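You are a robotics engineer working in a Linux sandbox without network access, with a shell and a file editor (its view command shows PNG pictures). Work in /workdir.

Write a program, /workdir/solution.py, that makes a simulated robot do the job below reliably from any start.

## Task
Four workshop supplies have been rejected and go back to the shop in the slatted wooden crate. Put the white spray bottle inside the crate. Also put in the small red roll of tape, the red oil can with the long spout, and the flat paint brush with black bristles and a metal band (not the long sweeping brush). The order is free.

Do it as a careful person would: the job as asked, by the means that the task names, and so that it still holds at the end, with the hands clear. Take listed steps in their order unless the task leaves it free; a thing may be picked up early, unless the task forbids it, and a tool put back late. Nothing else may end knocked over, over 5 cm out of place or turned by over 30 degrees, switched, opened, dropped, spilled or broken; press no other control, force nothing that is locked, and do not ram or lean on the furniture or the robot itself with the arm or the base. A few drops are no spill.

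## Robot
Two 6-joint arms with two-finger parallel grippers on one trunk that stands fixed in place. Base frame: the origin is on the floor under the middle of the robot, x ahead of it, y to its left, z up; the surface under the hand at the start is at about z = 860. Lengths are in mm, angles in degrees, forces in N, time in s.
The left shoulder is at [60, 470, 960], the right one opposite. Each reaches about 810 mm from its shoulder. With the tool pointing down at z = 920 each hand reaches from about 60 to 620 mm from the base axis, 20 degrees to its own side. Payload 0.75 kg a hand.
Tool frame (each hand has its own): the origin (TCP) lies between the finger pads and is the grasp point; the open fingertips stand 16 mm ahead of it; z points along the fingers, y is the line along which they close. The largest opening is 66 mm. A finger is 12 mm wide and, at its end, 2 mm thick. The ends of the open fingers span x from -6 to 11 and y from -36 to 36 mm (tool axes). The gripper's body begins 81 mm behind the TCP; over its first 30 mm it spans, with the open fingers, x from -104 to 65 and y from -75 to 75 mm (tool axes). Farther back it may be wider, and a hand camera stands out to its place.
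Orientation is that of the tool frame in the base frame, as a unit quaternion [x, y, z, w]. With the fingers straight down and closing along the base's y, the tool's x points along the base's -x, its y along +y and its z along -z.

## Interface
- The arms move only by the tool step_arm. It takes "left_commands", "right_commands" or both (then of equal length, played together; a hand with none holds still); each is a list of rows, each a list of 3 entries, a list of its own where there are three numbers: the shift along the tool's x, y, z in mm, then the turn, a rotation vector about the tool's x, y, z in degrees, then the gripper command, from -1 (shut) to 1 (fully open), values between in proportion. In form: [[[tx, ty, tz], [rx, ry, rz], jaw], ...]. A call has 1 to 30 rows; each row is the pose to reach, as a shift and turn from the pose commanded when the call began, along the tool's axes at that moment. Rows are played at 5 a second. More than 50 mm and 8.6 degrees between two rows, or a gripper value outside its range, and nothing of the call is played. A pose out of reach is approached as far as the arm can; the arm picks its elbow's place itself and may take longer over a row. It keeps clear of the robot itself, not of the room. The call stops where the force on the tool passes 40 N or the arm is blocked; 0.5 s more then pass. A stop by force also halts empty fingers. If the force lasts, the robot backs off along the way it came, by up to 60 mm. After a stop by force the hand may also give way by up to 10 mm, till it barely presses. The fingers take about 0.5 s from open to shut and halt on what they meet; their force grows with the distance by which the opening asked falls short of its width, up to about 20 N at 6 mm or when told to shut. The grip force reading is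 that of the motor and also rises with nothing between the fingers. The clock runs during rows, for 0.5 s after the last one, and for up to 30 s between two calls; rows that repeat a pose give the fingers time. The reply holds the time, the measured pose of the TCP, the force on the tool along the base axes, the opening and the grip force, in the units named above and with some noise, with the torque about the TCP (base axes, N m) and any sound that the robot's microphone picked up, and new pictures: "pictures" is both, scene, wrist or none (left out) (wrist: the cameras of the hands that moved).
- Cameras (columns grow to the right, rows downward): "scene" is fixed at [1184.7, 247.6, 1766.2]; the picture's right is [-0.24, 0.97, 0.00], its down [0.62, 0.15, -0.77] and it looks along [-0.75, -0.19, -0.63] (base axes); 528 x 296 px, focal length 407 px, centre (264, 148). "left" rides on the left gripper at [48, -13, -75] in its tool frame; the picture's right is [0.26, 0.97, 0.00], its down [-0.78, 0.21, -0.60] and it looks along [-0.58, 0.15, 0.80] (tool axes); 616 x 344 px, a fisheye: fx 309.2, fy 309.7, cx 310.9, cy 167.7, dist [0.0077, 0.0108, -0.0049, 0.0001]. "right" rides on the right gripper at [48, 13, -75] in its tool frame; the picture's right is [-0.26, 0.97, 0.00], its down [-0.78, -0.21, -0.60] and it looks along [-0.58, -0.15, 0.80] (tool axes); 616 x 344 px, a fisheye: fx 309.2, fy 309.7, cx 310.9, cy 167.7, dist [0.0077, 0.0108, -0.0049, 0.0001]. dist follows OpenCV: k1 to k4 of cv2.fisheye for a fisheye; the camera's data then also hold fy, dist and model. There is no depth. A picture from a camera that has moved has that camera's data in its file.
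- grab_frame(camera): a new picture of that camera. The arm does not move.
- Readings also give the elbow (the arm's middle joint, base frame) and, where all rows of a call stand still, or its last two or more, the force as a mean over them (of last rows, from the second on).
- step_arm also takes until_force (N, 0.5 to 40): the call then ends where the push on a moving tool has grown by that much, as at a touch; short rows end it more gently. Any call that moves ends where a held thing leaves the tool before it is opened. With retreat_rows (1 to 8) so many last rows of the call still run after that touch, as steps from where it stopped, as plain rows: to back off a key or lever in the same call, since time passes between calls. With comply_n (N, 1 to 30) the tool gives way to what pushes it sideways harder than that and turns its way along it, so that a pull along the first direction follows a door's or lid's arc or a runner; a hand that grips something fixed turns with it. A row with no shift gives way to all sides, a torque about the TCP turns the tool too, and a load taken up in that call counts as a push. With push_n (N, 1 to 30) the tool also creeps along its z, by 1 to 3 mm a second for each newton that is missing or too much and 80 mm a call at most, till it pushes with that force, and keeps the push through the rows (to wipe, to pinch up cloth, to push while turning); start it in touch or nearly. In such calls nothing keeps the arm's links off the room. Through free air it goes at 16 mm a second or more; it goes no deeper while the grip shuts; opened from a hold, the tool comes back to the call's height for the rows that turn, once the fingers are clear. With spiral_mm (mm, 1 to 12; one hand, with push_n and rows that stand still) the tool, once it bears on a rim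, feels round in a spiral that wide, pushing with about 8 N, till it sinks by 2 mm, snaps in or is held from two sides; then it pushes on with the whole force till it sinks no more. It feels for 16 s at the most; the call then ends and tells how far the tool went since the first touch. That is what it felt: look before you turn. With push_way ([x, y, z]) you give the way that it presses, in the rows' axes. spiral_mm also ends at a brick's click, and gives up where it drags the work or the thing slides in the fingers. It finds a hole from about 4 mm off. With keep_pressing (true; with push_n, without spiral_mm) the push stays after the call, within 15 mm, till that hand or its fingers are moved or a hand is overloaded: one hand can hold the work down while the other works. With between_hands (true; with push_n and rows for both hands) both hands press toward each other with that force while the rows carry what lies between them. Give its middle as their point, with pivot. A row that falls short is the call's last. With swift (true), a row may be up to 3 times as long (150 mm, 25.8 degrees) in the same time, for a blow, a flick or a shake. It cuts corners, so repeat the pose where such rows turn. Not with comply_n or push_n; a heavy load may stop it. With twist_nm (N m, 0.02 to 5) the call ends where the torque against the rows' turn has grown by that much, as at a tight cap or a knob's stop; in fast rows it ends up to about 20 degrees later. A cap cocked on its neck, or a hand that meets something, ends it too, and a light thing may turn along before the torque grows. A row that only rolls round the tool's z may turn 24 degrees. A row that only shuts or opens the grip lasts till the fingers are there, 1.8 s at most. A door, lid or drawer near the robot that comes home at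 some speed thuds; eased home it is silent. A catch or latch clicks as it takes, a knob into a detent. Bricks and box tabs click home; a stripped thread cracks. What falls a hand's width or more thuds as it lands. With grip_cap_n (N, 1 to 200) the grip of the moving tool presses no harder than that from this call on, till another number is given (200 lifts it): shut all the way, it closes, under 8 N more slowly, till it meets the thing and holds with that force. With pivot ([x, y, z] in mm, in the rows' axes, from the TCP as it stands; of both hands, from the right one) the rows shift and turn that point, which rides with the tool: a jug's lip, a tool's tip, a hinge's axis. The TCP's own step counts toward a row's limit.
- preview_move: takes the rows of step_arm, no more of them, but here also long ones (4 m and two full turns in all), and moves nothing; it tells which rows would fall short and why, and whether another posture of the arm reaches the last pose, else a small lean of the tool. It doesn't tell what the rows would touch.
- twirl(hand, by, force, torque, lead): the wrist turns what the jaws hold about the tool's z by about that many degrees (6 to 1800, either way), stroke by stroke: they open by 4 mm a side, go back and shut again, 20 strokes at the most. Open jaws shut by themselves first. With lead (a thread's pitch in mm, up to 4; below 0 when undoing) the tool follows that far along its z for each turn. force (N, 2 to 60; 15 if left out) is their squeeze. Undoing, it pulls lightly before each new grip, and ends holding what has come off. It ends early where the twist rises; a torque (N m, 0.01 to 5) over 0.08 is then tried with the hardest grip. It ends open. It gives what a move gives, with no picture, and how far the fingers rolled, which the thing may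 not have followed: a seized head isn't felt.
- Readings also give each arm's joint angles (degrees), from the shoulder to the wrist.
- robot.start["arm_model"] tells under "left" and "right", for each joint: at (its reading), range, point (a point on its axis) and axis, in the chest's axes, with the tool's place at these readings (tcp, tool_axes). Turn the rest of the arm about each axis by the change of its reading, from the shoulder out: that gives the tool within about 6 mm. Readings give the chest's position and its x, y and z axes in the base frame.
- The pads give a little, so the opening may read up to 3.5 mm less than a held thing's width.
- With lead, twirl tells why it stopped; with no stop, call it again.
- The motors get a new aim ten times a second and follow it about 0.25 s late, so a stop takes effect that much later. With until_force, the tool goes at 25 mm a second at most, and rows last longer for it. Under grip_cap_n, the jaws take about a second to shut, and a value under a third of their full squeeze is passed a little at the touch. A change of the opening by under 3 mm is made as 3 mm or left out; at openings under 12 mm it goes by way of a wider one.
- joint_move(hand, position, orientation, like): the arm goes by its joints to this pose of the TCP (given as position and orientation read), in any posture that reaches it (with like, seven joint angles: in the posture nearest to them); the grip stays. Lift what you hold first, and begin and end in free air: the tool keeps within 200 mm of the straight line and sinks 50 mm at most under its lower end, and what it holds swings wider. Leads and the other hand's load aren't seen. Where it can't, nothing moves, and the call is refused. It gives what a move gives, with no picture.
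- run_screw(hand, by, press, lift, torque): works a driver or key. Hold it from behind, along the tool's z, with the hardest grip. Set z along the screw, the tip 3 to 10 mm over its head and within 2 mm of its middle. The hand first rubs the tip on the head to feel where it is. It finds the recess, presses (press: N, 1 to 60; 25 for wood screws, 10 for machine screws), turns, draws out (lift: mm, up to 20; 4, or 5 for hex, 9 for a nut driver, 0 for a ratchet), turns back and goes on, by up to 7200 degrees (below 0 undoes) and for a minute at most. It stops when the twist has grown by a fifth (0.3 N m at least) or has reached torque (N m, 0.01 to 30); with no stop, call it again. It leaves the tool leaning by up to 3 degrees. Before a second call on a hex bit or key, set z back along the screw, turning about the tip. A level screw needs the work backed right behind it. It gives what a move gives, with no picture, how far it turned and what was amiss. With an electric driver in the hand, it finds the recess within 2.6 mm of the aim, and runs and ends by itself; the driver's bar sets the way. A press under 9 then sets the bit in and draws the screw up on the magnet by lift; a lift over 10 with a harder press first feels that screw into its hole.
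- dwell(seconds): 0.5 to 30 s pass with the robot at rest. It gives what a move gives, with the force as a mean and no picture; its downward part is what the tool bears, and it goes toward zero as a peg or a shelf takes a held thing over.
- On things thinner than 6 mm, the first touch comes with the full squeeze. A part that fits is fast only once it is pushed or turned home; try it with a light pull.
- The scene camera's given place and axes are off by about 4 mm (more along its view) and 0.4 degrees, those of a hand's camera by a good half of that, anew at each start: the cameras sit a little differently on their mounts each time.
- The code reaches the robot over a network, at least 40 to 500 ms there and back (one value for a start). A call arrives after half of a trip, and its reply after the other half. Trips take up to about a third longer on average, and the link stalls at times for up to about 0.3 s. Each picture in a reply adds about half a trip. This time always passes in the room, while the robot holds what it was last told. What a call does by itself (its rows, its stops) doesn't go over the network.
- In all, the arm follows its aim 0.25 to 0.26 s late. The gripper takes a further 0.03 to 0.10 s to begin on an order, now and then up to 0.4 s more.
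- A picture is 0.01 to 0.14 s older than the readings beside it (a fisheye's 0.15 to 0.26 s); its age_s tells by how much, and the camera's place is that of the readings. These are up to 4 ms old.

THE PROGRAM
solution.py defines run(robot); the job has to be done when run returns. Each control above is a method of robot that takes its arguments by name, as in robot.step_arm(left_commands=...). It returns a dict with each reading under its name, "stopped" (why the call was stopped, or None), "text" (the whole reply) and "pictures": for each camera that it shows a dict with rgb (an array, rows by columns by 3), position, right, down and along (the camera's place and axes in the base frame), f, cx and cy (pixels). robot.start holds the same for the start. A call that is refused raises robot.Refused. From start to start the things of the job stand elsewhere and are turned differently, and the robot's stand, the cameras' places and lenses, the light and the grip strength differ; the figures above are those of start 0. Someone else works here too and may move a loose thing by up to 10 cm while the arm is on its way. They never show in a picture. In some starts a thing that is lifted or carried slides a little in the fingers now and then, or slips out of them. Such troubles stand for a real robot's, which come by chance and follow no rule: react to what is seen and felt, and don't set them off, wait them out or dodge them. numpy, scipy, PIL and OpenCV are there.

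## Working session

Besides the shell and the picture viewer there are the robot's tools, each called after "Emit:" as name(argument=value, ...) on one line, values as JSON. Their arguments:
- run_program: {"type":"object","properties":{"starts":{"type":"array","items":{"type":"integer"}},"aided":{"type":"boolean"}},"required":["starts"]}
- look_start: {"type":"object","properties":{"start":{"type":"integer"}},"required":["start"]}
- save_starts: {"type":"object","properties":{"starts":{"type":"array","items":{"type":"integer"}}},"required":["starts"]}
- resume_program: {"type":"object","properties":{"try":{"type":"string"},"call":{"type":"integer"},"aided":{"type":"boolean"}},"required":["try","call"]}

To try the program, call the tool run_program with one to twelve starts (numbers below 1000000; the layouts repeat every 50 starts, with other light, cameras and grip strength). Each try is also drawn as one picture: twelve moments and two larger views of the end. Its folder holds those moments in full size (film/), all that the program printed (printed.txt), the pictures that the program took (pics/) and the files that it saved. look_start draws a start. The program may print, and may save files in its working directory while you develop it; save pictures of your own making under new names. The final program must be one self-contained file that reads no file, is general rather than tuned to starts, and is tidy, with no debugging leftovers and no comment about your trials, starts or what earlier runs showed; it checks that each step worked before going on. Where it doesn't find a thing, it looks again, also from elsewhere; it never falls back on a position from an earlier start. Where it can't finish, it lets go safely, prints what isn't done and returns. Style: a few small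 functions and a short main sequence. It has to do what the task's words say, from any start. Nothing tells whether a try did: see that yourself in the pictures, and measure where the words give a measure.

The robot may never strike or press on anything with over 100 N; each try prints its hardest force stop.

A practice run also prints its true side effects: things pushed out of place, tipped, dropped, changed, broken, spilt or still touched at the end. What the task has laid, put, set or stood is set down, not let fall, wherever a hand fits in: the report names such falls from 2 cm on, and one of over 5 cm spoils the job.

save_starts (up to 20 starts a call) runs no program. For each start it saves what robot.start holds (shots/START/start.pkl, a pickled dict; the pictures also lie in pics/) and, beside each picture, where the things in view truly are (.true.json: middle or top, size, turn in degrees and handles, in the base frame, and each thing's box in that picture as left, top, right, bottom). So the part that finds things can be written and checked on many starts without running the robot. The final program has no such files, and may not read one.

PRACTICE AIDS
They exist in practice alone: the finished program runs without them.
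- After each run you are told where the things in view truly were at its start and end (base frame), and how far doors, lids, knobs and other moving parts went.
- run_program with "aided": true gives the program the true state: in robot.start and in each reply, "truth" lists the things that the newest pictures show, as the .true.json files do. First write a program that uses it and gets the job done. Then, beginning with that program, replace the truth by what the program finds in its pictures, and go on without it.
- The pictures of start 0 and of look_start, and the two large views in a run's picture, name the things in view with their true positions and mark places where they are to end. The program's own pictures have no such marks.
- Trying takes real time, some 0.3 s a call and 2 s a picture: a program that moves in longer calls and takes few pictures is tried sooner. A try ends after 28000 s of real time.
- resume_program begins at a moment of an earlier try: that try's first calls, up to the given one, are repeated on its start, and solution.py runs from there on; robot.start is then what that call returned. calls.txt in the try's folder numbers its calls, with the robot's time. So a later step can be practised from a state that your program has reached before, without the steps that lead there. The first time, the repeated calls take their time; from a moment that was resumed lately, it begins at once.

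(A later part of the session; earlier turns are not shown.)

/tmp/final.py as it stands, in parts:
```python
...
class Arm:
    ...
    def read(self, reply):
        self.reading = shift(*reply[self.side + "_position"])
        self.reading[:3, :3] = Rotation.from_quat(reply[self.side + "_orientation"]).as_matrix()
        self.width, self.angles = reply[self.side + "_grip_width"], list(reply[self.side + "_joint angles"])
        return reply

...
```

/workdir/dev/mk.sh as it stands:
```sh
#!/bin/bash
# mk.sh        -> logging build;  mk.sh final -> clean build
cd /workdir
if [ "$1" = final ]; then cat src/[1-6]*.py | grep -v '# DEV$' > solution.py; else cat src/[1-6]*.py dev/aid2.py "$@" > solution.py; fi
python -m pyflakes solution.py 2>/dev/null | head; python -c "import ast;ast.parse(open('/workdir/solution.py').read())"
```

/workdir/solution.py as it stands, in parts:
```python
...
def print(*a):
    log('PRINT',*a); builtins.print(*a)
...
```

```bash
cd /workdir && dev/mk.sh final && cp solution.py /tmp/final.py && grep -n 'INFO\|[^.]log(\|dev_\|DEV\|truth\|open(' solution.py; python - <<'E'
import ast,re
s=open('/workdir/solution.py').read(); t=ast.parse(s)
names=[n.name for n in ast.walk(t) if isinstance(n,(ast.FunctionDef,ast.ClassDef))]+[a.asname or a.name for n in t.body if isinstance(n,(ast.Import,ast.ImportFrom)) for a in n.names]+[x.id for n in t.body if isinstance(n,ast.Assign) for x in ast.walk(n.targets[0]) if isinstance(x,ast.Name)]
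print('unused',[n for n in names if len(re.findall(r'\b%s\b'%n,s))<2])
print('3+ blank',[s[:m.start()].count('\n') for m in re.finditer(r'\n{4,}',s)], 'trailing',len(re.findall(r' +\n',s)),'max',max(map(len,s.split('\n'))))
print(sorted([(n.end_lineno-n.lineno+1,n.name) for n in ast.walk(t) if isinstance(n,ast.FunctionDef)])[-6:])
E
sed -n 1,30p solution.py; sed -n '/^# The job/,$p' solution.py
```

```text
unused ['run']
3+ blank [569] trailing 0 max 120
[(17, 'find_crate'), (18, 'plan'), (18, 'play'), (20, 'take'), (27, 'calibrate'), (37, 'arch')]
"""Puts the paint brush, the roll of tape, the oil can and the spray bottle into the crate.

Both hands look over the bench. Their pictures calibrate the arms and give the places of the crate, the four
things and the clutter. Each thing is then carried along a planned joint path, set down and looked for again.
Poses are 4 x 4 matrices in the base frame, lengths are in mm and angles in degrees.
"""
from contextlib import suppress
from functools import cached_property
from typing import NamedTuple

import cv2
import numpy as np
from scipy.linalg import block_diag
from scipy.ndimage import gaussian_filter, map_coordinates
from scipy.optimize import differential_evolution, least_squares, minimize
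from scipy.spatial import cKDTree
from scipy.spatial.transform import Rotation

# Poses and kinematics

BENCH, FLOOR, RIM = 860.0, 872.0, 1070.0  # heights of the bench, and of the crate's floor and rim
UPPER_ARM, FOREARM, HAND = 305.9, 300.0, 200.0
SHOULDERS = {"left": (60.0, 470.0, 960.0), "right": (60.0, -470.0, 960.0)}
inv = np.linalg.inv


def shift(x=0.0, y=0.0, z=0.0):
    offset = np.stack(np.broadcast_arrays(x, y, z), -1)
    pose = np.tile(np.eye(4), offset.shape[:-1] + (1, 1))
    pose[..., :3, 3] = offset
# The job

VIEWPOINTS = np.array([(0, -5, 68, 0, 117, 0), (37, -4, 68, 0, 116, 82), (6, -25, 72, 18, 104, 118),
                       (13, 24, 34, 0, 118, 105), (-52, 22, 24, 30, 116, 60), (-33, 22, 32, -10, 108, 30),
                       (-60, 12, 44, 10, 105, -30), (-52, 22, 24, -30, 116, -60), (-35, 11, 34, 10, 106, -133),
                       (-20, -4, 51, -30, 114, -111), (-21, -29, 86, -21, 105, -37)], float)
MIRROR = {"left": 1, "right": (-1, 1, 1, -1, 1, -1)}
HOME = VIEWPOINTS[0]
PATIENCE = 9  # attempts for each thing
OVERPASSES = RIM + np.array([45, 115, -25])


def tour(arm, viewpoints):
    """Takes a picture from each of these postures, high above the bench, and comes home."""
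    views, arm.opening = [], WIDEST
    for joints in viewpoints:
        arm.follow([arm.joints, joints], 30)
        views.append(arm.look())
    arm.follow([arm.joints, HOME], 30)
    return views


def check_held(arm, thing, grip):
    if not max(4, grip.width - 8) < arm.width < grip.width + 12:
        raise Mishap(f"the {thing.name} is not in the fingers")


class Job:
    """What is known of the bench, and the steps of the job."""

    def __init__(self, robot):
        self.robot, self.things = robot, [paint_brush(), roll_of_tape(), oil_can(), spray_bottle()]
        self.arms = [Arm(robot, side) for side in SHOULDERS]
        self.crate, self.clutter, self.felt, self.views, self.scene_seat = None, None, [], [], np.eye(4)
        self.random, self.surveyed = np.random.default_rng(0), False

    def waiting(self):
        return [thing for thing in self.things if not (thing.packed and thing.seen) and thing.tries < PATIENCE]

    def others(self, thing):
        return [other for other in self.things if other is not thing and other.pose is not None]

    def space(self, arm, without=None):
        bodies = [other.body() for other in self.others(without)]
        return Space(arm.base, self.crate, [self.clutter, *self.felt, *bodies])

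    def finder(self, thing):
        return Finder(thing, self.crate, self.others(thing))

    def inside(self, pose):
        return pose is not None and depth_inside(self.crate, pose[:3, 3]) > 0

    def arms_for(self, thing):
        return self.arms if self.inside(thing.pose) else [self.arms[int(thing.pose[1, 3] < self.crate[1, 3])]]

    def scene(self, skew=np.eye(4)):
        view = View(self.robot.grab_frame(camera="scene")["pictures"]["scene"])
        view.pose = skew @ self.scene_seat @ view.pose
        return view

    def go_home(self, arm):
        if self.crate is not None and np.abs(arm.joints - HOME).max() > 5:
            arm.follow(route(self.space(arm), arm.joints, HOME, arm.opening, OVERPASSES + 45)[0])

    def survey(self):
        """Looks over the bench with both hands, from other places each time, and finds what is on it."""
        again, self.surveyed = self.surveyed, True
        for thing in self.waiting():
            thing.tries += 2 * (again and not thing.seen)
        for arm in self.arms:
            self.go_home(arm)
        viewpoints = VIEWPOINTS + self.random.uniform(-1, 1, VIEWPOINTS.shape) * (5, 0, 0, 5, 0, 15) * again
        tours = [tour(arm, viewpoints * MIRROR[arm.side]) for arm in self.arms]
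        self.views = sum(tours, [])
        self.align(tours)
        scene = self.scene()
        for thing in sorted(self.things, key=lambda thing: -len(thing.solid)):
            self.locate(thing, self.views, scene, 60 if thing.packed and thing.seen else np.inf)
        self.clutter = find_clutter(self.views, self.crate, [thing.body() for thing in self.others(None)])

    def align(self, tours):
        """Calibrates the arms, and moves their frames and the scene camera's so that all see the crate in one place."""
        crates = []
        for arm, views in zip(self.arms, tours):
            score, crate = find_crate(views, calibrate(arm, views))
            if score < 1.3:
                raise Mishap("the crate is not plainly in sight")
            crates.append(crate)
        middle = np.mean(crates, axis=0)
        self.crate = placed(np.r_[middle[:2, 3], heading(middle)])
        for arm, crate in zip(self.arms, crates):
            arm.base = self.crate @ inv(crate) @ arm.base
        for view in self.views:
            view.place()
        offset = placed(crate_offset(self.scene(), self.crate), 0)
        self.scene_seat = self.crate @ inv(self.crate @ offset) @ self.scene_seat

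    def search(self, thing, views, rests, reach):
        """Looks for a thing within reach of its believed place, passing over patches that belong to the others."""
        marks = [other.pose @ other.middle for other in self.others(thing) if other.mark == thing.mark]
        guesses = [] if thing.pose is None else [thing.pose]

        def allowed(spot):
            return (100 < spot[0] < 690 and abs(spot[1]) < 850 and all(apart(spot, mark) > 42 for mark in marks)
                    and all(apart(spot, guess @ thing.middle) < reach for guess in guesses))

        return self.finder(thing).find(views, rests, allowed, guesses)

    def locate(self, thing, views, scene, reach):
        """Takes the thing's place from the views, if two or more show it, and notes the scene camera's error there."""
        finder = self.finder(thing)
        pose, sightings = self.search(thing, views + [scene], thing.rests, reach)
        thing.seen = len(sightings) > 1 or thing.seen and thing.packed
        if len(sightings) > 1:
            thing.pose, thing.packed = pose, thing.packed and self.inside(pose)
            seeming = finder.refine([scene], pose, 8)
            if finder.sightings([scene], seeming):
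                thing.skew = shift(*np.clip((pose - seeming)[:3, 3], -20, 20))

    def watch(self, arm, thing):
        """Checks on the way to a thing that it is still there, and takes a flat thing's exact place."""
        finder, views = self.finder(thing), [arm.look(), self.scene(thing.skew)]
        pose, sightings = self.search(thing, views, thing.rests[:1], 150)
        best, near = finder.fit(views, pose), apart(pose[:3, 3], thing.pose[:3, 3]) < 12
        if sightings and not near and best > max(finder.fit(views, thing.pose) / 0.6, 1500):
            thing.pose = pose
            raise Mishap(f"the {thing.name} has been moved")
        fit, area = finder.agreement(views[0], thing.pose)
        if area > 1500 and fit < 0 and not (near and best > 1500):
            raise Mishap(f"the {thing.name} is gone from its place")
        if (toppled(thing.pose) or not thing.tall) and fit > max(0.3 * area, 800):
            thing.pose = finder.refine(views[:1], thing.pose, 6)

    def watch_crate(self):
        offset = crate_offset(self.scene(), self.crate)
        if np.hypot(*offset[:2]) > 20:
            for thing in self.things:
                thing.seen = False
            raise Mishap("the crate has been moved")

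    def way(self, arm, thing, plan, hold):
        """The path of a carry between its two lifts, and how cramped it is. It stays low unless it crosses the rim."""
        heights = [BENCH] * int(self.inside(plan.spot) == self.inside(thing.pose)) + [*OVERPASSES + hold[2, 3]]
        start, goal = raised(arm.base, thing.pose @ hold, 40), raised(arm.base, plan.release @ hold, 35)
        return route(self.space(arm, thing), start, goal, plan.grip.width, heights, thing, hold)

    def plan(self, arm, thing):
        """Plans a carry into the crate with room left for the tall things, or first one to turn or raise the thing."""
        kept, packed = [], [other.body() for other in self.others(thing) if other.packed]
        for other in self.others(thing):
            if other.tall and not other.packed:
                room = Space(self.arms_for(other)[0].base, self.crate, packed)
                kept.append(moved(options(other, room, kept)[0].spot, other.solid))
        space = self.space(arm, thing)
        plans = [] if toppled(thing.pose) else options(thing, space, kept, thing.pose)
        if not plans or plans[0].cost > 1.4 and thing.tries < PATIENCE - 3:
            ideal = options(thing, space, kept)[0]
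            if not plans or ideal.cost < plans[0].cost - 0.5:
                plans += options(thing, space, (), thing.pose, ideal.hold)
        least = min(plan.cost for plan in plans)
        plans = [plan for plan in plans if plan.cost < least + 0.6]
        if toppled(thing.pose) or len(plans) == 1:
            return min(plans, key=lambda plan: plan.cost)
        return min(plans, key=lambda plan: plan.cost + self.way(arm, thing, plan, plan.hold)[1])

    def take(self, arm, thing, plan):
        """Goes to the thing, looking twice on the way, and grips it. Gives the hold that it has got."""
        goal = to_joints(arm.base, thing.pose @ plan.hold @ shift(z=-STANDOFF))
        path, _ = route(self.space(arm), arm.joints, goal, WIDEST, OVERPASSES + 45)
        halt = np.searchsorted(np.cumsum(travel(arm.base, path)), travel(arm.base, path).sum() - 110)
        for part in (path[:halt + 1], path[halt:]):
            if len(part) > 1:
                arm.follow(part)
                self.watch(arm, thing)
        arm.opening = plan.grip.opening
        try:
            arm.slide(thing.pose @ plan.hold @ shift(z=-15))
            arm.slide(thing.pose @ plan.hold)
        except Stopped:
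            self.felt.append(moved(arm.pose, np.array([(0, side * arm.opening / 2, 22) for side in (1, -1)])))
            raise
        arm.grip(0)
        check_held(arm, thing, plan.grip)
        arm.load, self.felt = float(thing.tall), []
        return inv(thing.pose) @ arm.pose

    def bring(self, arm, thing, plan, hold):
        """Lifts the held thing, carries it over and lowers it onto its spot. If the way is blocked, it puts it back."""
        start, goal = arm.joints, to_joints(arm.base, plan.release @ hold)
        path, _ = self.way(arm, thing, plan, hold)
        top = path[1:-1, 2].argmin() + 1
        try:
            for leg, pace in (([start, path[0]], 12), (path[:top + 1], 25), (path[top:], 25), ([path[-1], goal], 12)):
                arm.follow(leg, pace)
                check_held(arm, thing, plan.grip)
        except Stopped:
            check_held(arm, thing, plan.grip)
            arm.follow([*path[::-1], start], 15, 12)
            raise
        thing.pose, thing.packed = plan.spot, self.inside(plan.spot)

    def stand_up(self, arm, thing, plan, hold):
        """Raises a toppled thing until it stands on its spot."""
        arm.follow(to_joints(arm.base, np.array(list(rising(thing, plan.spot, 16))) @ hold), 15)
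        check_held(arm, thing, plan.grip)
        arm.slide(plan.spot @ hold)
        thing.pose, arm.load = plan.spot, 0.0
        arm.grip(min(plan.grip.opening + 10, WIDEST))

    def withdraw(self, arm, thing, grip):
        """Lets go, backs out and looks where the thing is now, from the postures that show its place best."""
        arm.load = 0.0
        arm.grip(max(arm.opening, grip.opening))
        backed = to_joints(arm.base, arm.pose @ shift(z=-STANDOFF - 10))
        arm.follow([arm.joints, backed if grip.hooked else raised(arm.base, arm.pose, 45)], 12)
        views, fingers = [], slice(2 * len(FINGER_BALLS))
        if arm.opening == WIDEST or self.space(arm, thing).gaps(arm.joints[None], WIDEST)[0, fingers].min() > 10:
            arm.grip(WIDEST)
            views.append(arm.look())
        self.go_home(arm)
        known = [view for view in self.views if view.arm is arm]
        best = sorted(known, key=lambda view: self.finder(thing).agreement(view, thing.pose)[1])[-3:]
        views += tour(arm, [view.joints + arm.offsets for view in known if view in best])
        self.locate(thing, views, self.scene(), 150)
        thing.seen &= thing.packed or not toppled(thing.pose)

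    def carry(self, thing):
        """One attempt to bring a thing on. Whatever happens, it ends with the hand open and a new look at the thing."""
        thing.tries, thing.seen = thing.tries + 1, False
        arm, plan = min(((arm, self.plan(arm, thing)) for arm in self.arms_for(thing)), key=lambda pair: pair[1].cost)
        if plan.cost > 12:
            raise Mishap(f"there is no room to take the {thing.name} to its place")
        try:
            hold = self.take(arm, thing, plan)
            self.watch_crate()
            (self.stand_up if toppled(thing.pose) else self.bring)(arm, thing, plan, hold)
        finally:
            self.withdraw(arm, thing, plan.grip)

    def state(self, thing):
        if thing.packed:
            return "is in the crate" if thing.seen else "was set down in the crate, but could NOT be seen there"
        if self.inside(thing.pose):
            return "fell into the crate and is NOT set down"
        return "is NOT known to be in the crate"


def run(robot):
    job = Job(robot)
    while job.waiting():
        try:
            if all(thing.seen for thing in job.waiting()):
                job.carry(job.waiting()[0])
            else:
                job.survey()
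        except (Mishap, robot.Refused) as trouble:
            print("Setback:", trouble)
    for arm in job.arms:
        with suppress(Mishap, robot.Refused):
            job.go_home(arm)
    for thing in job.things:
        print(f"The {thing.name} {job.state(thing)}.")
```

```bash
cd /workdir && cat dev/mk.sh && grep -n -B4 -A4 'INFO = {}' src/40_plan.py && wc -l solution.py
```

```text
#!/bin/bash
# mk.sh        -> logging build;  mk.sh final -> clean build
cd /workdir
if [ "$1" = final ]; then cat src/[1-6]*.py | grep -v '# DEV$' > solution.py; else cat src/[1-6]*.py dev/aid2.py "$@" > solution.py; fi
python -m pyflakes solution.py 2>/dev/null | head; python -c "import ast;ast.parse(open('/workdir/solution.py').read())"
15-                      + [(54, 0, -84, 16), (30, 0, -92, 15), (0, 0, -122, 33), (0, 0, -160, 30), (0, 0, -200, 32),
16-                         (-50, 0, -124, 18), (-84, 0, -116, 30)], float)
17-FOREARM_BALLS = np.array([(0, 0, z, 30 if 120 < z < 210 else 24) for z in range(0, 300, 18)], float)
18-
19:INFO = {}  # DEV
20-
21-
22-class Plan(NamedTuple):
23-    """A carry: the tool's pose in the thing's frame, and the thing's poses at rest and as it is let go."""
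1207 solution.py
```

```bash
cd /workdir && sed -i '18d' src/40_plan.py && dev/mk.sh final && python - <<'E'
s=open('solution.py').read()
print('\n\n\n\n' in s, len(s.splitlines()))
E
sed -n 1,420p solution.py
```

```text
False 1206
"""Puts the paint brush, the roll of tape, the oil can and the spray bottle into the crate.

Both hands look over the bench. Their pictures calibrate the arms and give the places of the crate, the four
things and the clutter. Each thing is then carried along a planned joint path, set down and looked for again.
Poses are 4 x 4 matrices in the base frame, lengths are in mm and angles in degrees.
"""
from contextlib import suppress
from functools import cached_property
from typing import NamedTuple

import cv2
import numpy as np
from scipy.linalg import block_diag
from scipy.ndimage import gaussian_filter, map_coordinates
from scipy.optimize import differential_evolution, least_squares, minimize
from scipy.spatial import cKDTree
from scipy.spatial.transform import Rotation

# Poses and kinematics

BENCH, FLOOR, RIM = 860.0, 872.0, 1070.0  # heights of the bench, and of the crate's floor and rim
UPPER_ARM, FOREARM, HAND = 305.9, 300.0, 200.0
SHOULDERS = {"left": (60.0, 470.0, 960.0), "right": (60.0, -470.0, 960.0)}
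inv = np.linalg.inv


def shift(x=0.0, y=0.0, z=0.0):
    offset = np.stack(np.broadcast_arrays(x, y, z), -1)
    pose = np.tile(np.eye(4), offset.shape[:-1] + (1, 1))
    pose[..., :3, 3] = offset
    return pose


def turn(axis, degrees):
    i, j = {"x": (1, 2), "y": (2, 0), "z": (0, 1)}[axis]
    angle = np.radians(degrees)
    pose = np.tile(np.eye(4), np.shape(angle) + (1, 1))
    pose[..., i, i] = pose[..., j, j] = np.cos(angle)
    pose[..., j, i], pose[..., i, j] = np.sin(angle), -np.sin(angle)
    return pose


def moved(pose, points):
    return points @ np.swapaxes(pose[..., :3, :3], -1, -2) + pose[..., None, :3, 3]


def apart(first, second):
    """The level distance between two points."""
    return np.hypot(first[0] - second[0], first[1] - second[1])


def nudge(values):
    """Poses from rows of a shift and a rotation vector in degrees."""
    pose = shift(values[..., 0], values[..., 1], values[..., 2])
    pose[..., :3, :3] = Rotation.from_rotvec(values[..., 3:], degrees=True).as_matrix()
    return pose


def between(start, goal, count):
    """Poses that shift and turn evenly from one pose to another."""
    step = inv(start) @ goal
    rotation = Rotation.from_matrix(step[:3, :3]).as_rotvec(degrees=True)
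    return start @ nudge(np.linspace(0, np.r_[step[:3, 3], rotation], count))


def heading(pose):
    return np.degrees(np.arctan2(pose[..., 1, 0], pose[..., 0, 0]))


def toppled(pose):
    return pose is not None and pose[2, 2] < 0.7


def to_forearm(base, waist, shoulder, elbow):
    return base @ turn("z", waist) @ turn("y", shoulder) @ shift(z=UPPER_ARM) @ turn("y", elbow)


def to_tool(base, joints):
    waist, shoulder, elbow, twist, bend, roll = np.moveaxis(joints, -1, 0)
    wrist = to_forearm(base, waist, shoulder, elbow) @ shift(z=FOREARM)
    return wrist @ turn("z", twist) @ turn("y", bend) @ turn("z", roll) @ shift(z=HAND)


def to_joints(base, tool):
    """Joint angles for a tool pose. A pose out of reach gives a negative elbow angle."""
    x, y, z = np.moveaxis((tool[..., :3, 3] - HAND * tool[..., :3, 2] - base[:3, 3]) @ base[:3, :3], -1, 0)
    cosine = (x * x + y * y + z * z - UPPER_ARM ** 2 - FOREARM ** 2) / (2 * UPPER_ARM * FOREARM)
    elbow = np.arccos(np.clip(cosine, -1, 1)) - np.maximum(cosine - 1, 0)
    shoulder = np.arctan2(np.hypot(x, y), z) - np.arctan2(FOREARM * np.sin(elbow), UPPER_ARM + FOREARM * np.cos(elbow))
    arm = np.degrees([np.arctan2(y, x), shoulder, elbow])
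    m = np.swapaxes(to_forearm(base, *arm)[..., :3, :3], -1, -2) @ tool[..., :3, :3]
    wrist = np.degrees([np.arctan2(m[..., 1, 2], m[..., 0, 2]), np.arccos(np.clip(m[..., 2, 2], -1, 1)),
                        np.arctan2(m[..., 2, 1], -m[..., 2, 0])])
    return np.stack([*arm, *wrist], -1)


# The four things

COLOURS = ["red", "not red", "bare", "green", "white", "pale", "grey", "black", "any"]
COLOUR_WEIGHTS = np.array([1, 0.5, 0.5, 3, 0.5, 0.15, 0.7, 0.5, 0])


class Grip(NamedTuple):
    """A way to grip a thing, in the thing's own frame."""

    point: tuple
    width: float
    opening: float
    facings: tuple  # headings from which the hand may come
    leans: tuple  # least and most lean of the hand from the vertical
    spin: float = 0  # how far the grip may be turned about the gripped part
    penalty: float = 0
    slant: float = 0  # lean of the gripped part
    depth: float = 8  # how far the point lies ahead of the TCP
    hooked: bool = False  # the fingers lie under a part of the thing, so they have to leave as they came


def lathe(colour, *levels):
    """Pieces between rings, each ring given as height, half length and half width."""
    angles = np.linspace(0, 2 * np.pi, 16, endpoint=False)
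    rings = [np.c_[a * np.cos(angles), b * np.sin(angles), np.full(16, z)] for z, a, b in levels]
    return [(colour, low, high) for low, high in zip(rings, rings[1:])]


def strip(colour, *sections):
    """Pieces between upright rectangles, each given as x and z of two ends and a half width."""
    frames = [np.array([(x0, -w, z0), (x0, w, z0), (x1, w, z1), (x1, -w, z1)], float) for x0, z0, x1, z1, w in sections]
    return [(colour, first, second) for first, second in zip(frames, frames[1:])]


class Thing:
    """A thing to fetch: its shape about its foot, its telling colour, how it may be gripped, and where it is now.

    A tall thing also has side grips, and the rolls at which it can rest, for when it has toppled.
    """

    def __init__(self, name, pieces, mark, grips, side_grips=(), rolls=(), tilt=0):
        self.name, self.mark, self.grips, self.side_grips = name, COLOURS.index(mark), grips, side_grips
        self.tilt, self.tall, self.round = tilt, bool(side_grips), grips[0].spin == 180
        self.colours = np.array([COLOURS.index(colour) for colour, _, _ in pieces])
        self.pieces = np.array([np.resize(np.r_[first, second], (32, 3)) for _, first, second in pieces])
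        low, high = np.concatenate([ends for colour, *ends in pieces if colour != "bare"], axis=1)
        self.solid = thinned(np.concatenate([*np.linspace(low, high, 7), self.pieces.mean(1)]), 5)
        self.points = thinned(np.r_[low, high], 14)
        marked = self.pieces[self.colours == self.mark]
        self.middle = np.append(np.average(marked.mean(1), 0, np.ptp(marked, axis=1).prod(1)), 1)
        self.rests = [np.eye(4)] + [shift(z=self.solid[:, 1].max()) @ turn("x", 90) @ turn("z", roll) for roll in rolls]
        self.pose, self.seen, self.packed, self.tries, self.skew = None, False, False, 0, np.eye(4)

    def body(self):
        return moved(self.pose, self.solid)


def thinned(points, spacing):
    return points[np.unique(np.round(points / spacing), axis=0, return_index=True)[1]]


def paint_brush():
    shape = (strip("red", (-110, 4, -110, 13, 5), (-100, 3, -100, 14, 12), (-80, 3, -80, 14, 14), (-55, 3, -55, 14, 11),
                   (-28, 3, -28, 14, 9), (-14, 3, -14, 14, 12), (4, 2, 4, 15, 21), (20, 2, 20, 15, 23))
             + strip("grey", (20, 0, 20, 17, 24), (39, 0, 39, 17, 24), (58, 0, 58, 17, 24))
             + strip("black", (58, 1, 58, 16, 24), (84, 2, 84, 15, 25), (110, 4, 110, 13, 25)))
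    grips = [Grip((-34, 0, 14), 22, 48, (0, 180), (0, 30)), Grip((-82, 0, 14), 29, 54, (0, 180), (0, 30), penalty=0.05)]
    return Thing("paint brush", shape, "red", grips, tilt=8)


def roll_of_tape():
    shape = (lathe("bare", (0, 39, 39), (0, 31, 31)) + lathe("red", (0, 31, 31), (19, 31, 31), (19, 20, 20))
             + lathe("not red", (19, 20, 20), (19, 0, 0)))
    return Thing("roll of tape", shape, "red", [Grip((0, 24, 15), 14, 40, (0, 180), (0, 25), spin=180)])


def oil_can():
    shape = (lathe("red", (0, 39, 39), (33, 39, 39), (66, 39, 39), (92, 18, 18))
             + lathe("not red", (92, 19.5, 19.5), (108, 19.5, 19.5), (109, 8, 8), (128, 8, 8))
             + strip("any", (-4, 128, 4, 128, 4), (-12, 147, -5, 151, 4), (-28, 165, -24, 171, 4),
                     (-52, 177, -50, 183, 3), (-75, 181, -75, 186, 3), (-98, 181, -98, 185, 2),
                     (-121, 181, -121, 184, 2))
             + strip("red", (19, 102, 19, 105, 7), (52, 97, 54, 100, 7), (61, 88, 64, 89, 7), (61, 60, 64, 60, 7),
                     (61, 33, 64, 31, 7), (39, 24, 39, 21, 7))
             + strip("grey", (8, 123, 8, 125, 6), (34, 126, 34, 128, 6), (59, 115, 60, 117, 6)))
    grips = [Grip((0, 0, 103), 39, 66, (180,), (12, 20), spin=30), Grip((0, 0, 103), 39, 66, (180,), (20, 45), spin=13),
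             Grip((-5, 0, 140), 8, 40, (180,), (-20, 45), penalty=0.15)]
    side_grips = [Grip((-6, 0, 144), 8, 40, (facing,), leans, spin=110, slant=-23, depth=4, hooked=True)
                  for facing, leans in ((180, (65, 90)), (0, (-90, -65)))]
    return Thing("oil can", shape, "red", grips, side_grips, rolls=(0, 60, 120, 180))


def spray_bottle():
    shape = (lathe("pale", (0, 52, 29), (35, 52, 29), (70, 52, 29), (105, 52, 29))
             + lathe("white", (105, 52, 29), (128, 41, 25), (150, 28, 20), (174, 15, 15), (202, 15, 15))
             + lathe("green", (202, 16.5, 16.5), (224, 16.5, 16.5), (225, 11, 11), (235, 11, 11))
             + strip("white", (-45, 247, -44, 270, 13), (-12, 236, -10, 268, 13), (20, 234, 27, 265, 13),
                     (36, 223, 37, 254, 13), (43, 223, 44, 228, 13))
             + strip("green", (-59, 251, -59, 266, 7), (-45, 251, -45, 266, 7))
             + strip("green", (-40, 245, -32, 243, 6), (-49, 218, -43, 218, 6), (-47, 198, -41, 198, 6)))
    grips = [Grip((0, 0, 189), 30, 66, (180,), (55, 65), depth=5, hooked=True),
             Grip((0, 0, 189), 30, 54, (90, 270), (45, 65), spin=12, penalty=0.1, depth=5, hooked=True),
             Grip((0, 0, 242), 26, 66, (0, 180), (45, 60), penalty=0.5)]
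    side_grips = [Grip((0, 0, 184), 30, 56, (90, 270), leans, depth=2, hooked=True) for leans in ((65, 90), (-90, -65))]
    return Thing("spray bottle", shape, "green", grips, side_grips, rolls=(0, 180))


# Cameras and calibration

FINGER_OUTLINES = [[(0, 96), (226, 68), (228, 104), (116, 344), (0, 344)],
                   [(408, 112), (560, 210), (622, 220), (622, 344), (414, 344), (388, 145)]]


def camera_pose(picture):
    pose = shift(*picture["position"])
    pose[:3, :3] = Rotation.from_matrix(np.c_[picture["right"], picture["down"], picture["along"]]).as_matrix()
    return pose


class View:
    """A picture and where it was taken from: by an arm's hand camera with the fingers open, or by the scene camera."""

    def __init__(self, picture, arm=None):
        self.rgb, self.arm, self.pose = np.ascontiguousarray(picture["rgb"], np.uint8), arm, camera_pose(picture)
        self.focal = np.array([picture["f"], picture.get("fy", picture["f"])])
        self.centre = np.array([picture["cx"], picture["cy"]])
        self.angles = np.linspace(0, np.pi if arm else 1.4, 1000)
        self.radii = np.tan(self.angles)
        self.clear, self.depths = np.ones(self.rgb.shape[:2], np.uint8), None
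        if arm:
            self.radii = self.angles * np.polyval([*picture["dist"][::-1], 1], np.minimum(self.angles, 1.3) ** 2)
            self.joints = to_joints(arm.stand, self.pose @ inv(arm.mount))
            self.place()
            for outline in FINGER_OUTLINES:
                cv2.fillPoly(self.clear, [np.array([(u if arm.side == "left" else 621 - u, v) for u, v in outline])], 0)

    def place(self):
        """Takes the camera's pose from the arm's present calibration."""
        self.pose = self.arm.camera(self.joints)

    @cached_property
    def maps(self):
        return colour_maps(self)

    def sight(self, crate):
        if self.depths is None:
            self.depths = cv2.erode(sight_depths(self, crate), np.ones((3, 3)))
        return self.depths

    def pixels(self, points):
        local = (points - self.pose[:3, 3]) @ self.pose[:3, :3]
        across = np.hypot(local[..., 0], local[..., 1]) + 1e-9
        radius = np.interp(np.arctan2(across, local[..., 2]), self.angles, self.radii)
        return self.centre + self.focal * local[..., :2] * (radius / across)[..., None]

    def rays(self, pixels):
        """Unit directions in the camera's own axes."""
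        flat = (pixels - self.centre) / self.focal
        radius = np.linalg.norm(flat, axis=-1, keepdims=True) + 1e-9
        angle = np.interp(radius, self.radii, self.angles)
        return np.concatenate([flat / radius * np.sin(angle), np.cos(angle)], -1)


def features(view):
    """The rays and descriptors of a view's SIFT features."""
    grey = cv2.resize(cv2.cvtColor(view.rgb, cv2.COLOR_RGB2GRAY), None, fx=2, fy=2, interpolation=cv2.INTER_CUBIC)
    mask = cv2.erode(cv2.resize(view.clear, None, fx=2, fy=2), np.ones((13, 13)))
    keys, marks = cv2.SIFT_create(1500, contrastThreshold=0.012).detectAndCompute(grey, mask)
    return view.rays(np.array([key.pt for key in keys]) / 2 - 0.25), np.sqrt(marks / marks.sum(1, keepdims=True))


def matches(views):
    """For each feature seen twice: the two views' numbers and its ray in each."""
    found, numbers, rays = [features(view) for view in views], [], []
    for i, j in zip(*np.triu_indices(len(views), 1)):
        unlike = np.sqrt(np.maximum(2 - 2 * found[i][1] @ found[j][1].T, 0))
        best, (nearest, second) = unlike.argmin(1), np.partition(unlike, 1, axis=1)[:, :2].T
        sure = (nearest < 0.78 * second) & (unlike.argmin(0)[best] == np.arange(len(best)))
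        numbers += [(i, j)] * sure.sum()
        rays.append(np.stack([found[i][0][sure], found[j][0][best[sure]]], 1))
    return np.array(numbers), np.concatenate(rays)


def calibrate(arm, views):
    """Finds the arm's joint offsets and its camera's seat so that the views agree. Gives the points agreed on."""
    numbers, rays = matches(views)
    joints = np.array([view.joints for view in views])

    def sightlines(guess):
        arm.offsets = guess[:6] * (0, 0.5, 0.5, 2.5, 2.5, 2.5)
        arm.seat = nudge(guess[6:] * (1.5, 1.5, 3, 0.25, 0.25, 0.25))
        poses = arm.camera(joints)[numbers]
        first, second = np.einsum("nkij,nkj->kni", poses[..., :3, :3], rays)
        return first, second, poses[:, 0, :3, 3], poses[:, 1, :3, 3] - poses[:, 0, :3, 3]

    def misfits(guess):
        first, second, _, baseline = sightlines(guess)
        normal = np.cross(baseline, first + second)
        return views[0].focal[0] * ((first - second) * normal).sum(1) / np.linalg.norm(normal, axis=1)

    guess = np.zeros(12)
    for scale in (20, 12, 8, 5, 3, 2, 1.5, 1, 0.7, 0.7, 0.5, 0.5):
        weights = 0.5 / scale / (1 + (misfits(guess) / scale) ** 2)
        guess = least_squares(lambda v: np.r_[misfits(v) * weights, v], guess, max_nfev=3).x
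    first, second, eyes, baseline = sightlines(guess)
    for view in views:
        view.place()
    normal = np.cross(first, second)
    points = eyes + first * ((np.cross(baseline, second) * normal).sum(1) / (normal * normal).sum(1))[:, None]
    return points[(np.abs(misfits(guess)) < 0.7) & (np.linalg.norm(normal, axis=1) > 0.25)]


# Finding the crate, the clutter and the things

def placed(spots, height=BENCH):
    """Poses from rows of x, y and yaw."""
    return shift(spots[..., 0], spots[..., 1], height) @ turn("z", spots[..., 2])


def climb(score, spot, spread, rounds=14):
    """Random search about a spot, narrowing as it goes. Gives the best score and its spot."""
    random = np.random.default_rng(0)
    for scale in np.geomspace(1, 0.04, rounds):
        tries = spot + np.r_[np.zeros((1, len(spot))), random.normal(size=(31, len(spot)))] * spread * scale
        scores = score(tries)
        spot = tries[scores.argmax()]
    return scores.max(), spot


def blurred(image, spread):
    return cv2.GaussianBlur(image, (0, 0), spread)


def edge_map(view, blur):
    """The direction of the edge at each pixel, doubled, as a complex number no longer than 1."""
    image = blurred(np.log(view.rgb + np.float32(12)), 0.7)
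    slope = cv2.Sobel(image, -1, 0, 1) - 1j * cv2.Sobel(image, -1, 1, 0)
    edges = (slope ** 2).sum(-1) / ((np.abs(slope) ** 2).sum(-1) + 0.4) * cv2.erode(view.clear, np.ones((7, 7)))
    return gaussian_filter(edges, blur)


def rim_score(views, maps, crates, count):
    """For each pose of the crate: how well the edges of its rim lie along edges in the views."""
    along = np.linspace(-0.88, 0.88, count)[:, None]
    lines = [(x, 0, RIM - BENCH) + along * (0, 150, 0) for x in (-200, -191, 191, 200)]
    lines += [(0, y, RIM - BENCH) + along * (200, 0, 0) for y in (-150, -141, 141, 150)]
    points, total = moved(crates[:, None], np.array(lines)), 0
    for view, edges in zip(views, maps):
        pixels = view.pixels(points)
        direction = np.gradient(pixels @ (1, 1j), axis=-1)
        found = map_coordinates(edges, [pixels[..., 1], pixels[..., 0]], order=1)
        total += (found * direction.conj() / direction).real.mean((1, 2))
    return total


def find_crate(views, points):
    """A score and the crate's pose in the views, levelled by its rim and by those points that lie on the bench."""
    def score(tries, maps, count):
        crates = shift(z=RIM) @ nudge(tries) @ shift(z=BENCH - RIM)
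        heights = moved(inv(crates), low)[..., 2]
        return (rim_score(views, maps, crates, count) + 0.5 * np.mean(1 / (1 + (heights - 1) ** 2 / 9), axis=1)
                - ((tries[:, 2:5] / (6, 0.6, 0.6)) ** 2).sum(1) * 0.02)

    low = points[(np.abs(points[:, 2] - BENCH) < 15) & (points[:, 0] < 650)]
    low = low[::len(low) // 200 + 1]
    soft, sharp = [edge_map(view, 2) for view in views], [edge_map(view, 0) for view in views]
    grid = np.mgrid[270:640:12, -190:170:12, 0:1, 0:1, 0:1, -24:25:4].reshape(6, -1).T.astype(float)
    best = grid[np.argsort(-np.concatenate([score(part, soft, 3) for part in np.array_split(grid, 10)]))[:8]]
    best = [climb(lambda tries: score(tries, sharp, 8), spot, (8, 8, 4, 0.4, 0.4, 1.5))[1] for spot in best]
    spot = max(best, key=lambda spot: score(spot[None], sharp, 30))
    total, spot = climb(lambda tries: score(tries, sharp, 30), spot, (3, 3, 2, 0.3, 0.3, 0.5), 40)
    return total, shift(z=RIM) @ nudge(spot) @ shift(z=BENCH - RIM)


def crate_offset(view, crate):
    """The shift and turn about its middle by which the crate seems displaced in one view, as x, y and yaw."""
    def score(tries):
        return rim_score([view], edges, crate @ placed(tries, 0), 20)

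    edges = [edge_map(view, 0.5)]
    grid = np.mgrid[-112:113:4, -112:113:4, 0:1].reshape(3, -1).T.astype(float)
    return climb(score, grid[score(grid).argmax()], (3, 3, 1))[1]


def colour_maps(view):
    """For each of COLOURS how well each pixel agrees with it, from -1 to 1. Colours are judged against the wood's."""
    image = blurred(np.float32(view.rgb), 0.7) + 6
    r, g, b = np.moveaxis(image, -1, 0)
    wood = np.median(np.r_[image[(r > 1.14 * g) & (g > 1.14 * b) & (view.clear > 0)], [(140, 106, 74)] * 200], axis=0)
    r, g, b = np.moveaxis(np.log(image / wood), -1, 0)
    tint, cool = r - g + 0.45 * (b - g), b - r
    red, green = (tint - 0.22) / 0.12, np.minimum(-tint - 0.13, np.log(image[..., 1] / image[..., 0]) - 0.04) / 0.08
    grey = np.minimum((cool - 0.2 * g - 0.22) / 0.12, -red)
    white = np.min([(cool - 0.17) / 0.1, (g + 0.1) / 0.2, -green], axis=0)
    black = np.minimum((cool - 0.6 * g - 0.45) / 0.2, -red)
    maps = np.clip([red, -red, -red, green, white, np.maximum(white, green), grey, black, 0 * r], -1, 1)
    return (maps * view.clear).astype(np.float16)


def sight_depths(view, crate):
    """How far each pixel's ray goes before the fingers or the crate's walls block it."""
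    eye, depths = inv(crate) @ view.pose, 1e4 * view.clear
    rays = view.rays(np.mgrid[:depths.shape[1], :depths.shape[0]].T) @ eye[:3, :3].T
    for middle, half in CRATE_BOXES:
        for corner in {(x * middle[0], y * middle[1], middle[2]) for x in (1, -1) for y in (1, -1)}:
            to_middle, to_faces = (corner - eye[:3, 3]) / rays, np.abs(half / rays)
            enter, leave = (to_middle - to_faces).max(-1), (to_middle + to_faces).min(-1)
            depths = np.where((enter > 0) & (enter < leave), np.minimum(depths, enter), depths)
    return np.float32(depths)


def ranges(view, points):
    return np.linalg.norm(points - view.pose[:3, 3], axis=-1)


def find_dark(views, crate):
    """Points just above the bench that look grey or black from all sides: small parts, and the floor beyond it."""
    grid = np.moveaxis(np.mgrid[130:700:5, -750:750:5, BENCH + 7:BENCH + 60:16], 0, -1)
    votes = voters = 0
    for view in views:
        pixels = np.moveaxis(view.pixels(grid), -1, 0)[::-1]
        grey = np.maximum(view.maps[COLOURS.index("grey")], view.maps[COLOURS.index("black")]).astype(float)
        sees = map_coordinates(view.sight(crate), pixels, order=0) > ranges(view, grid)
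        votes, voters = votes + sees * map_coordinates(grey, pixels, order=1), voters + sees
```

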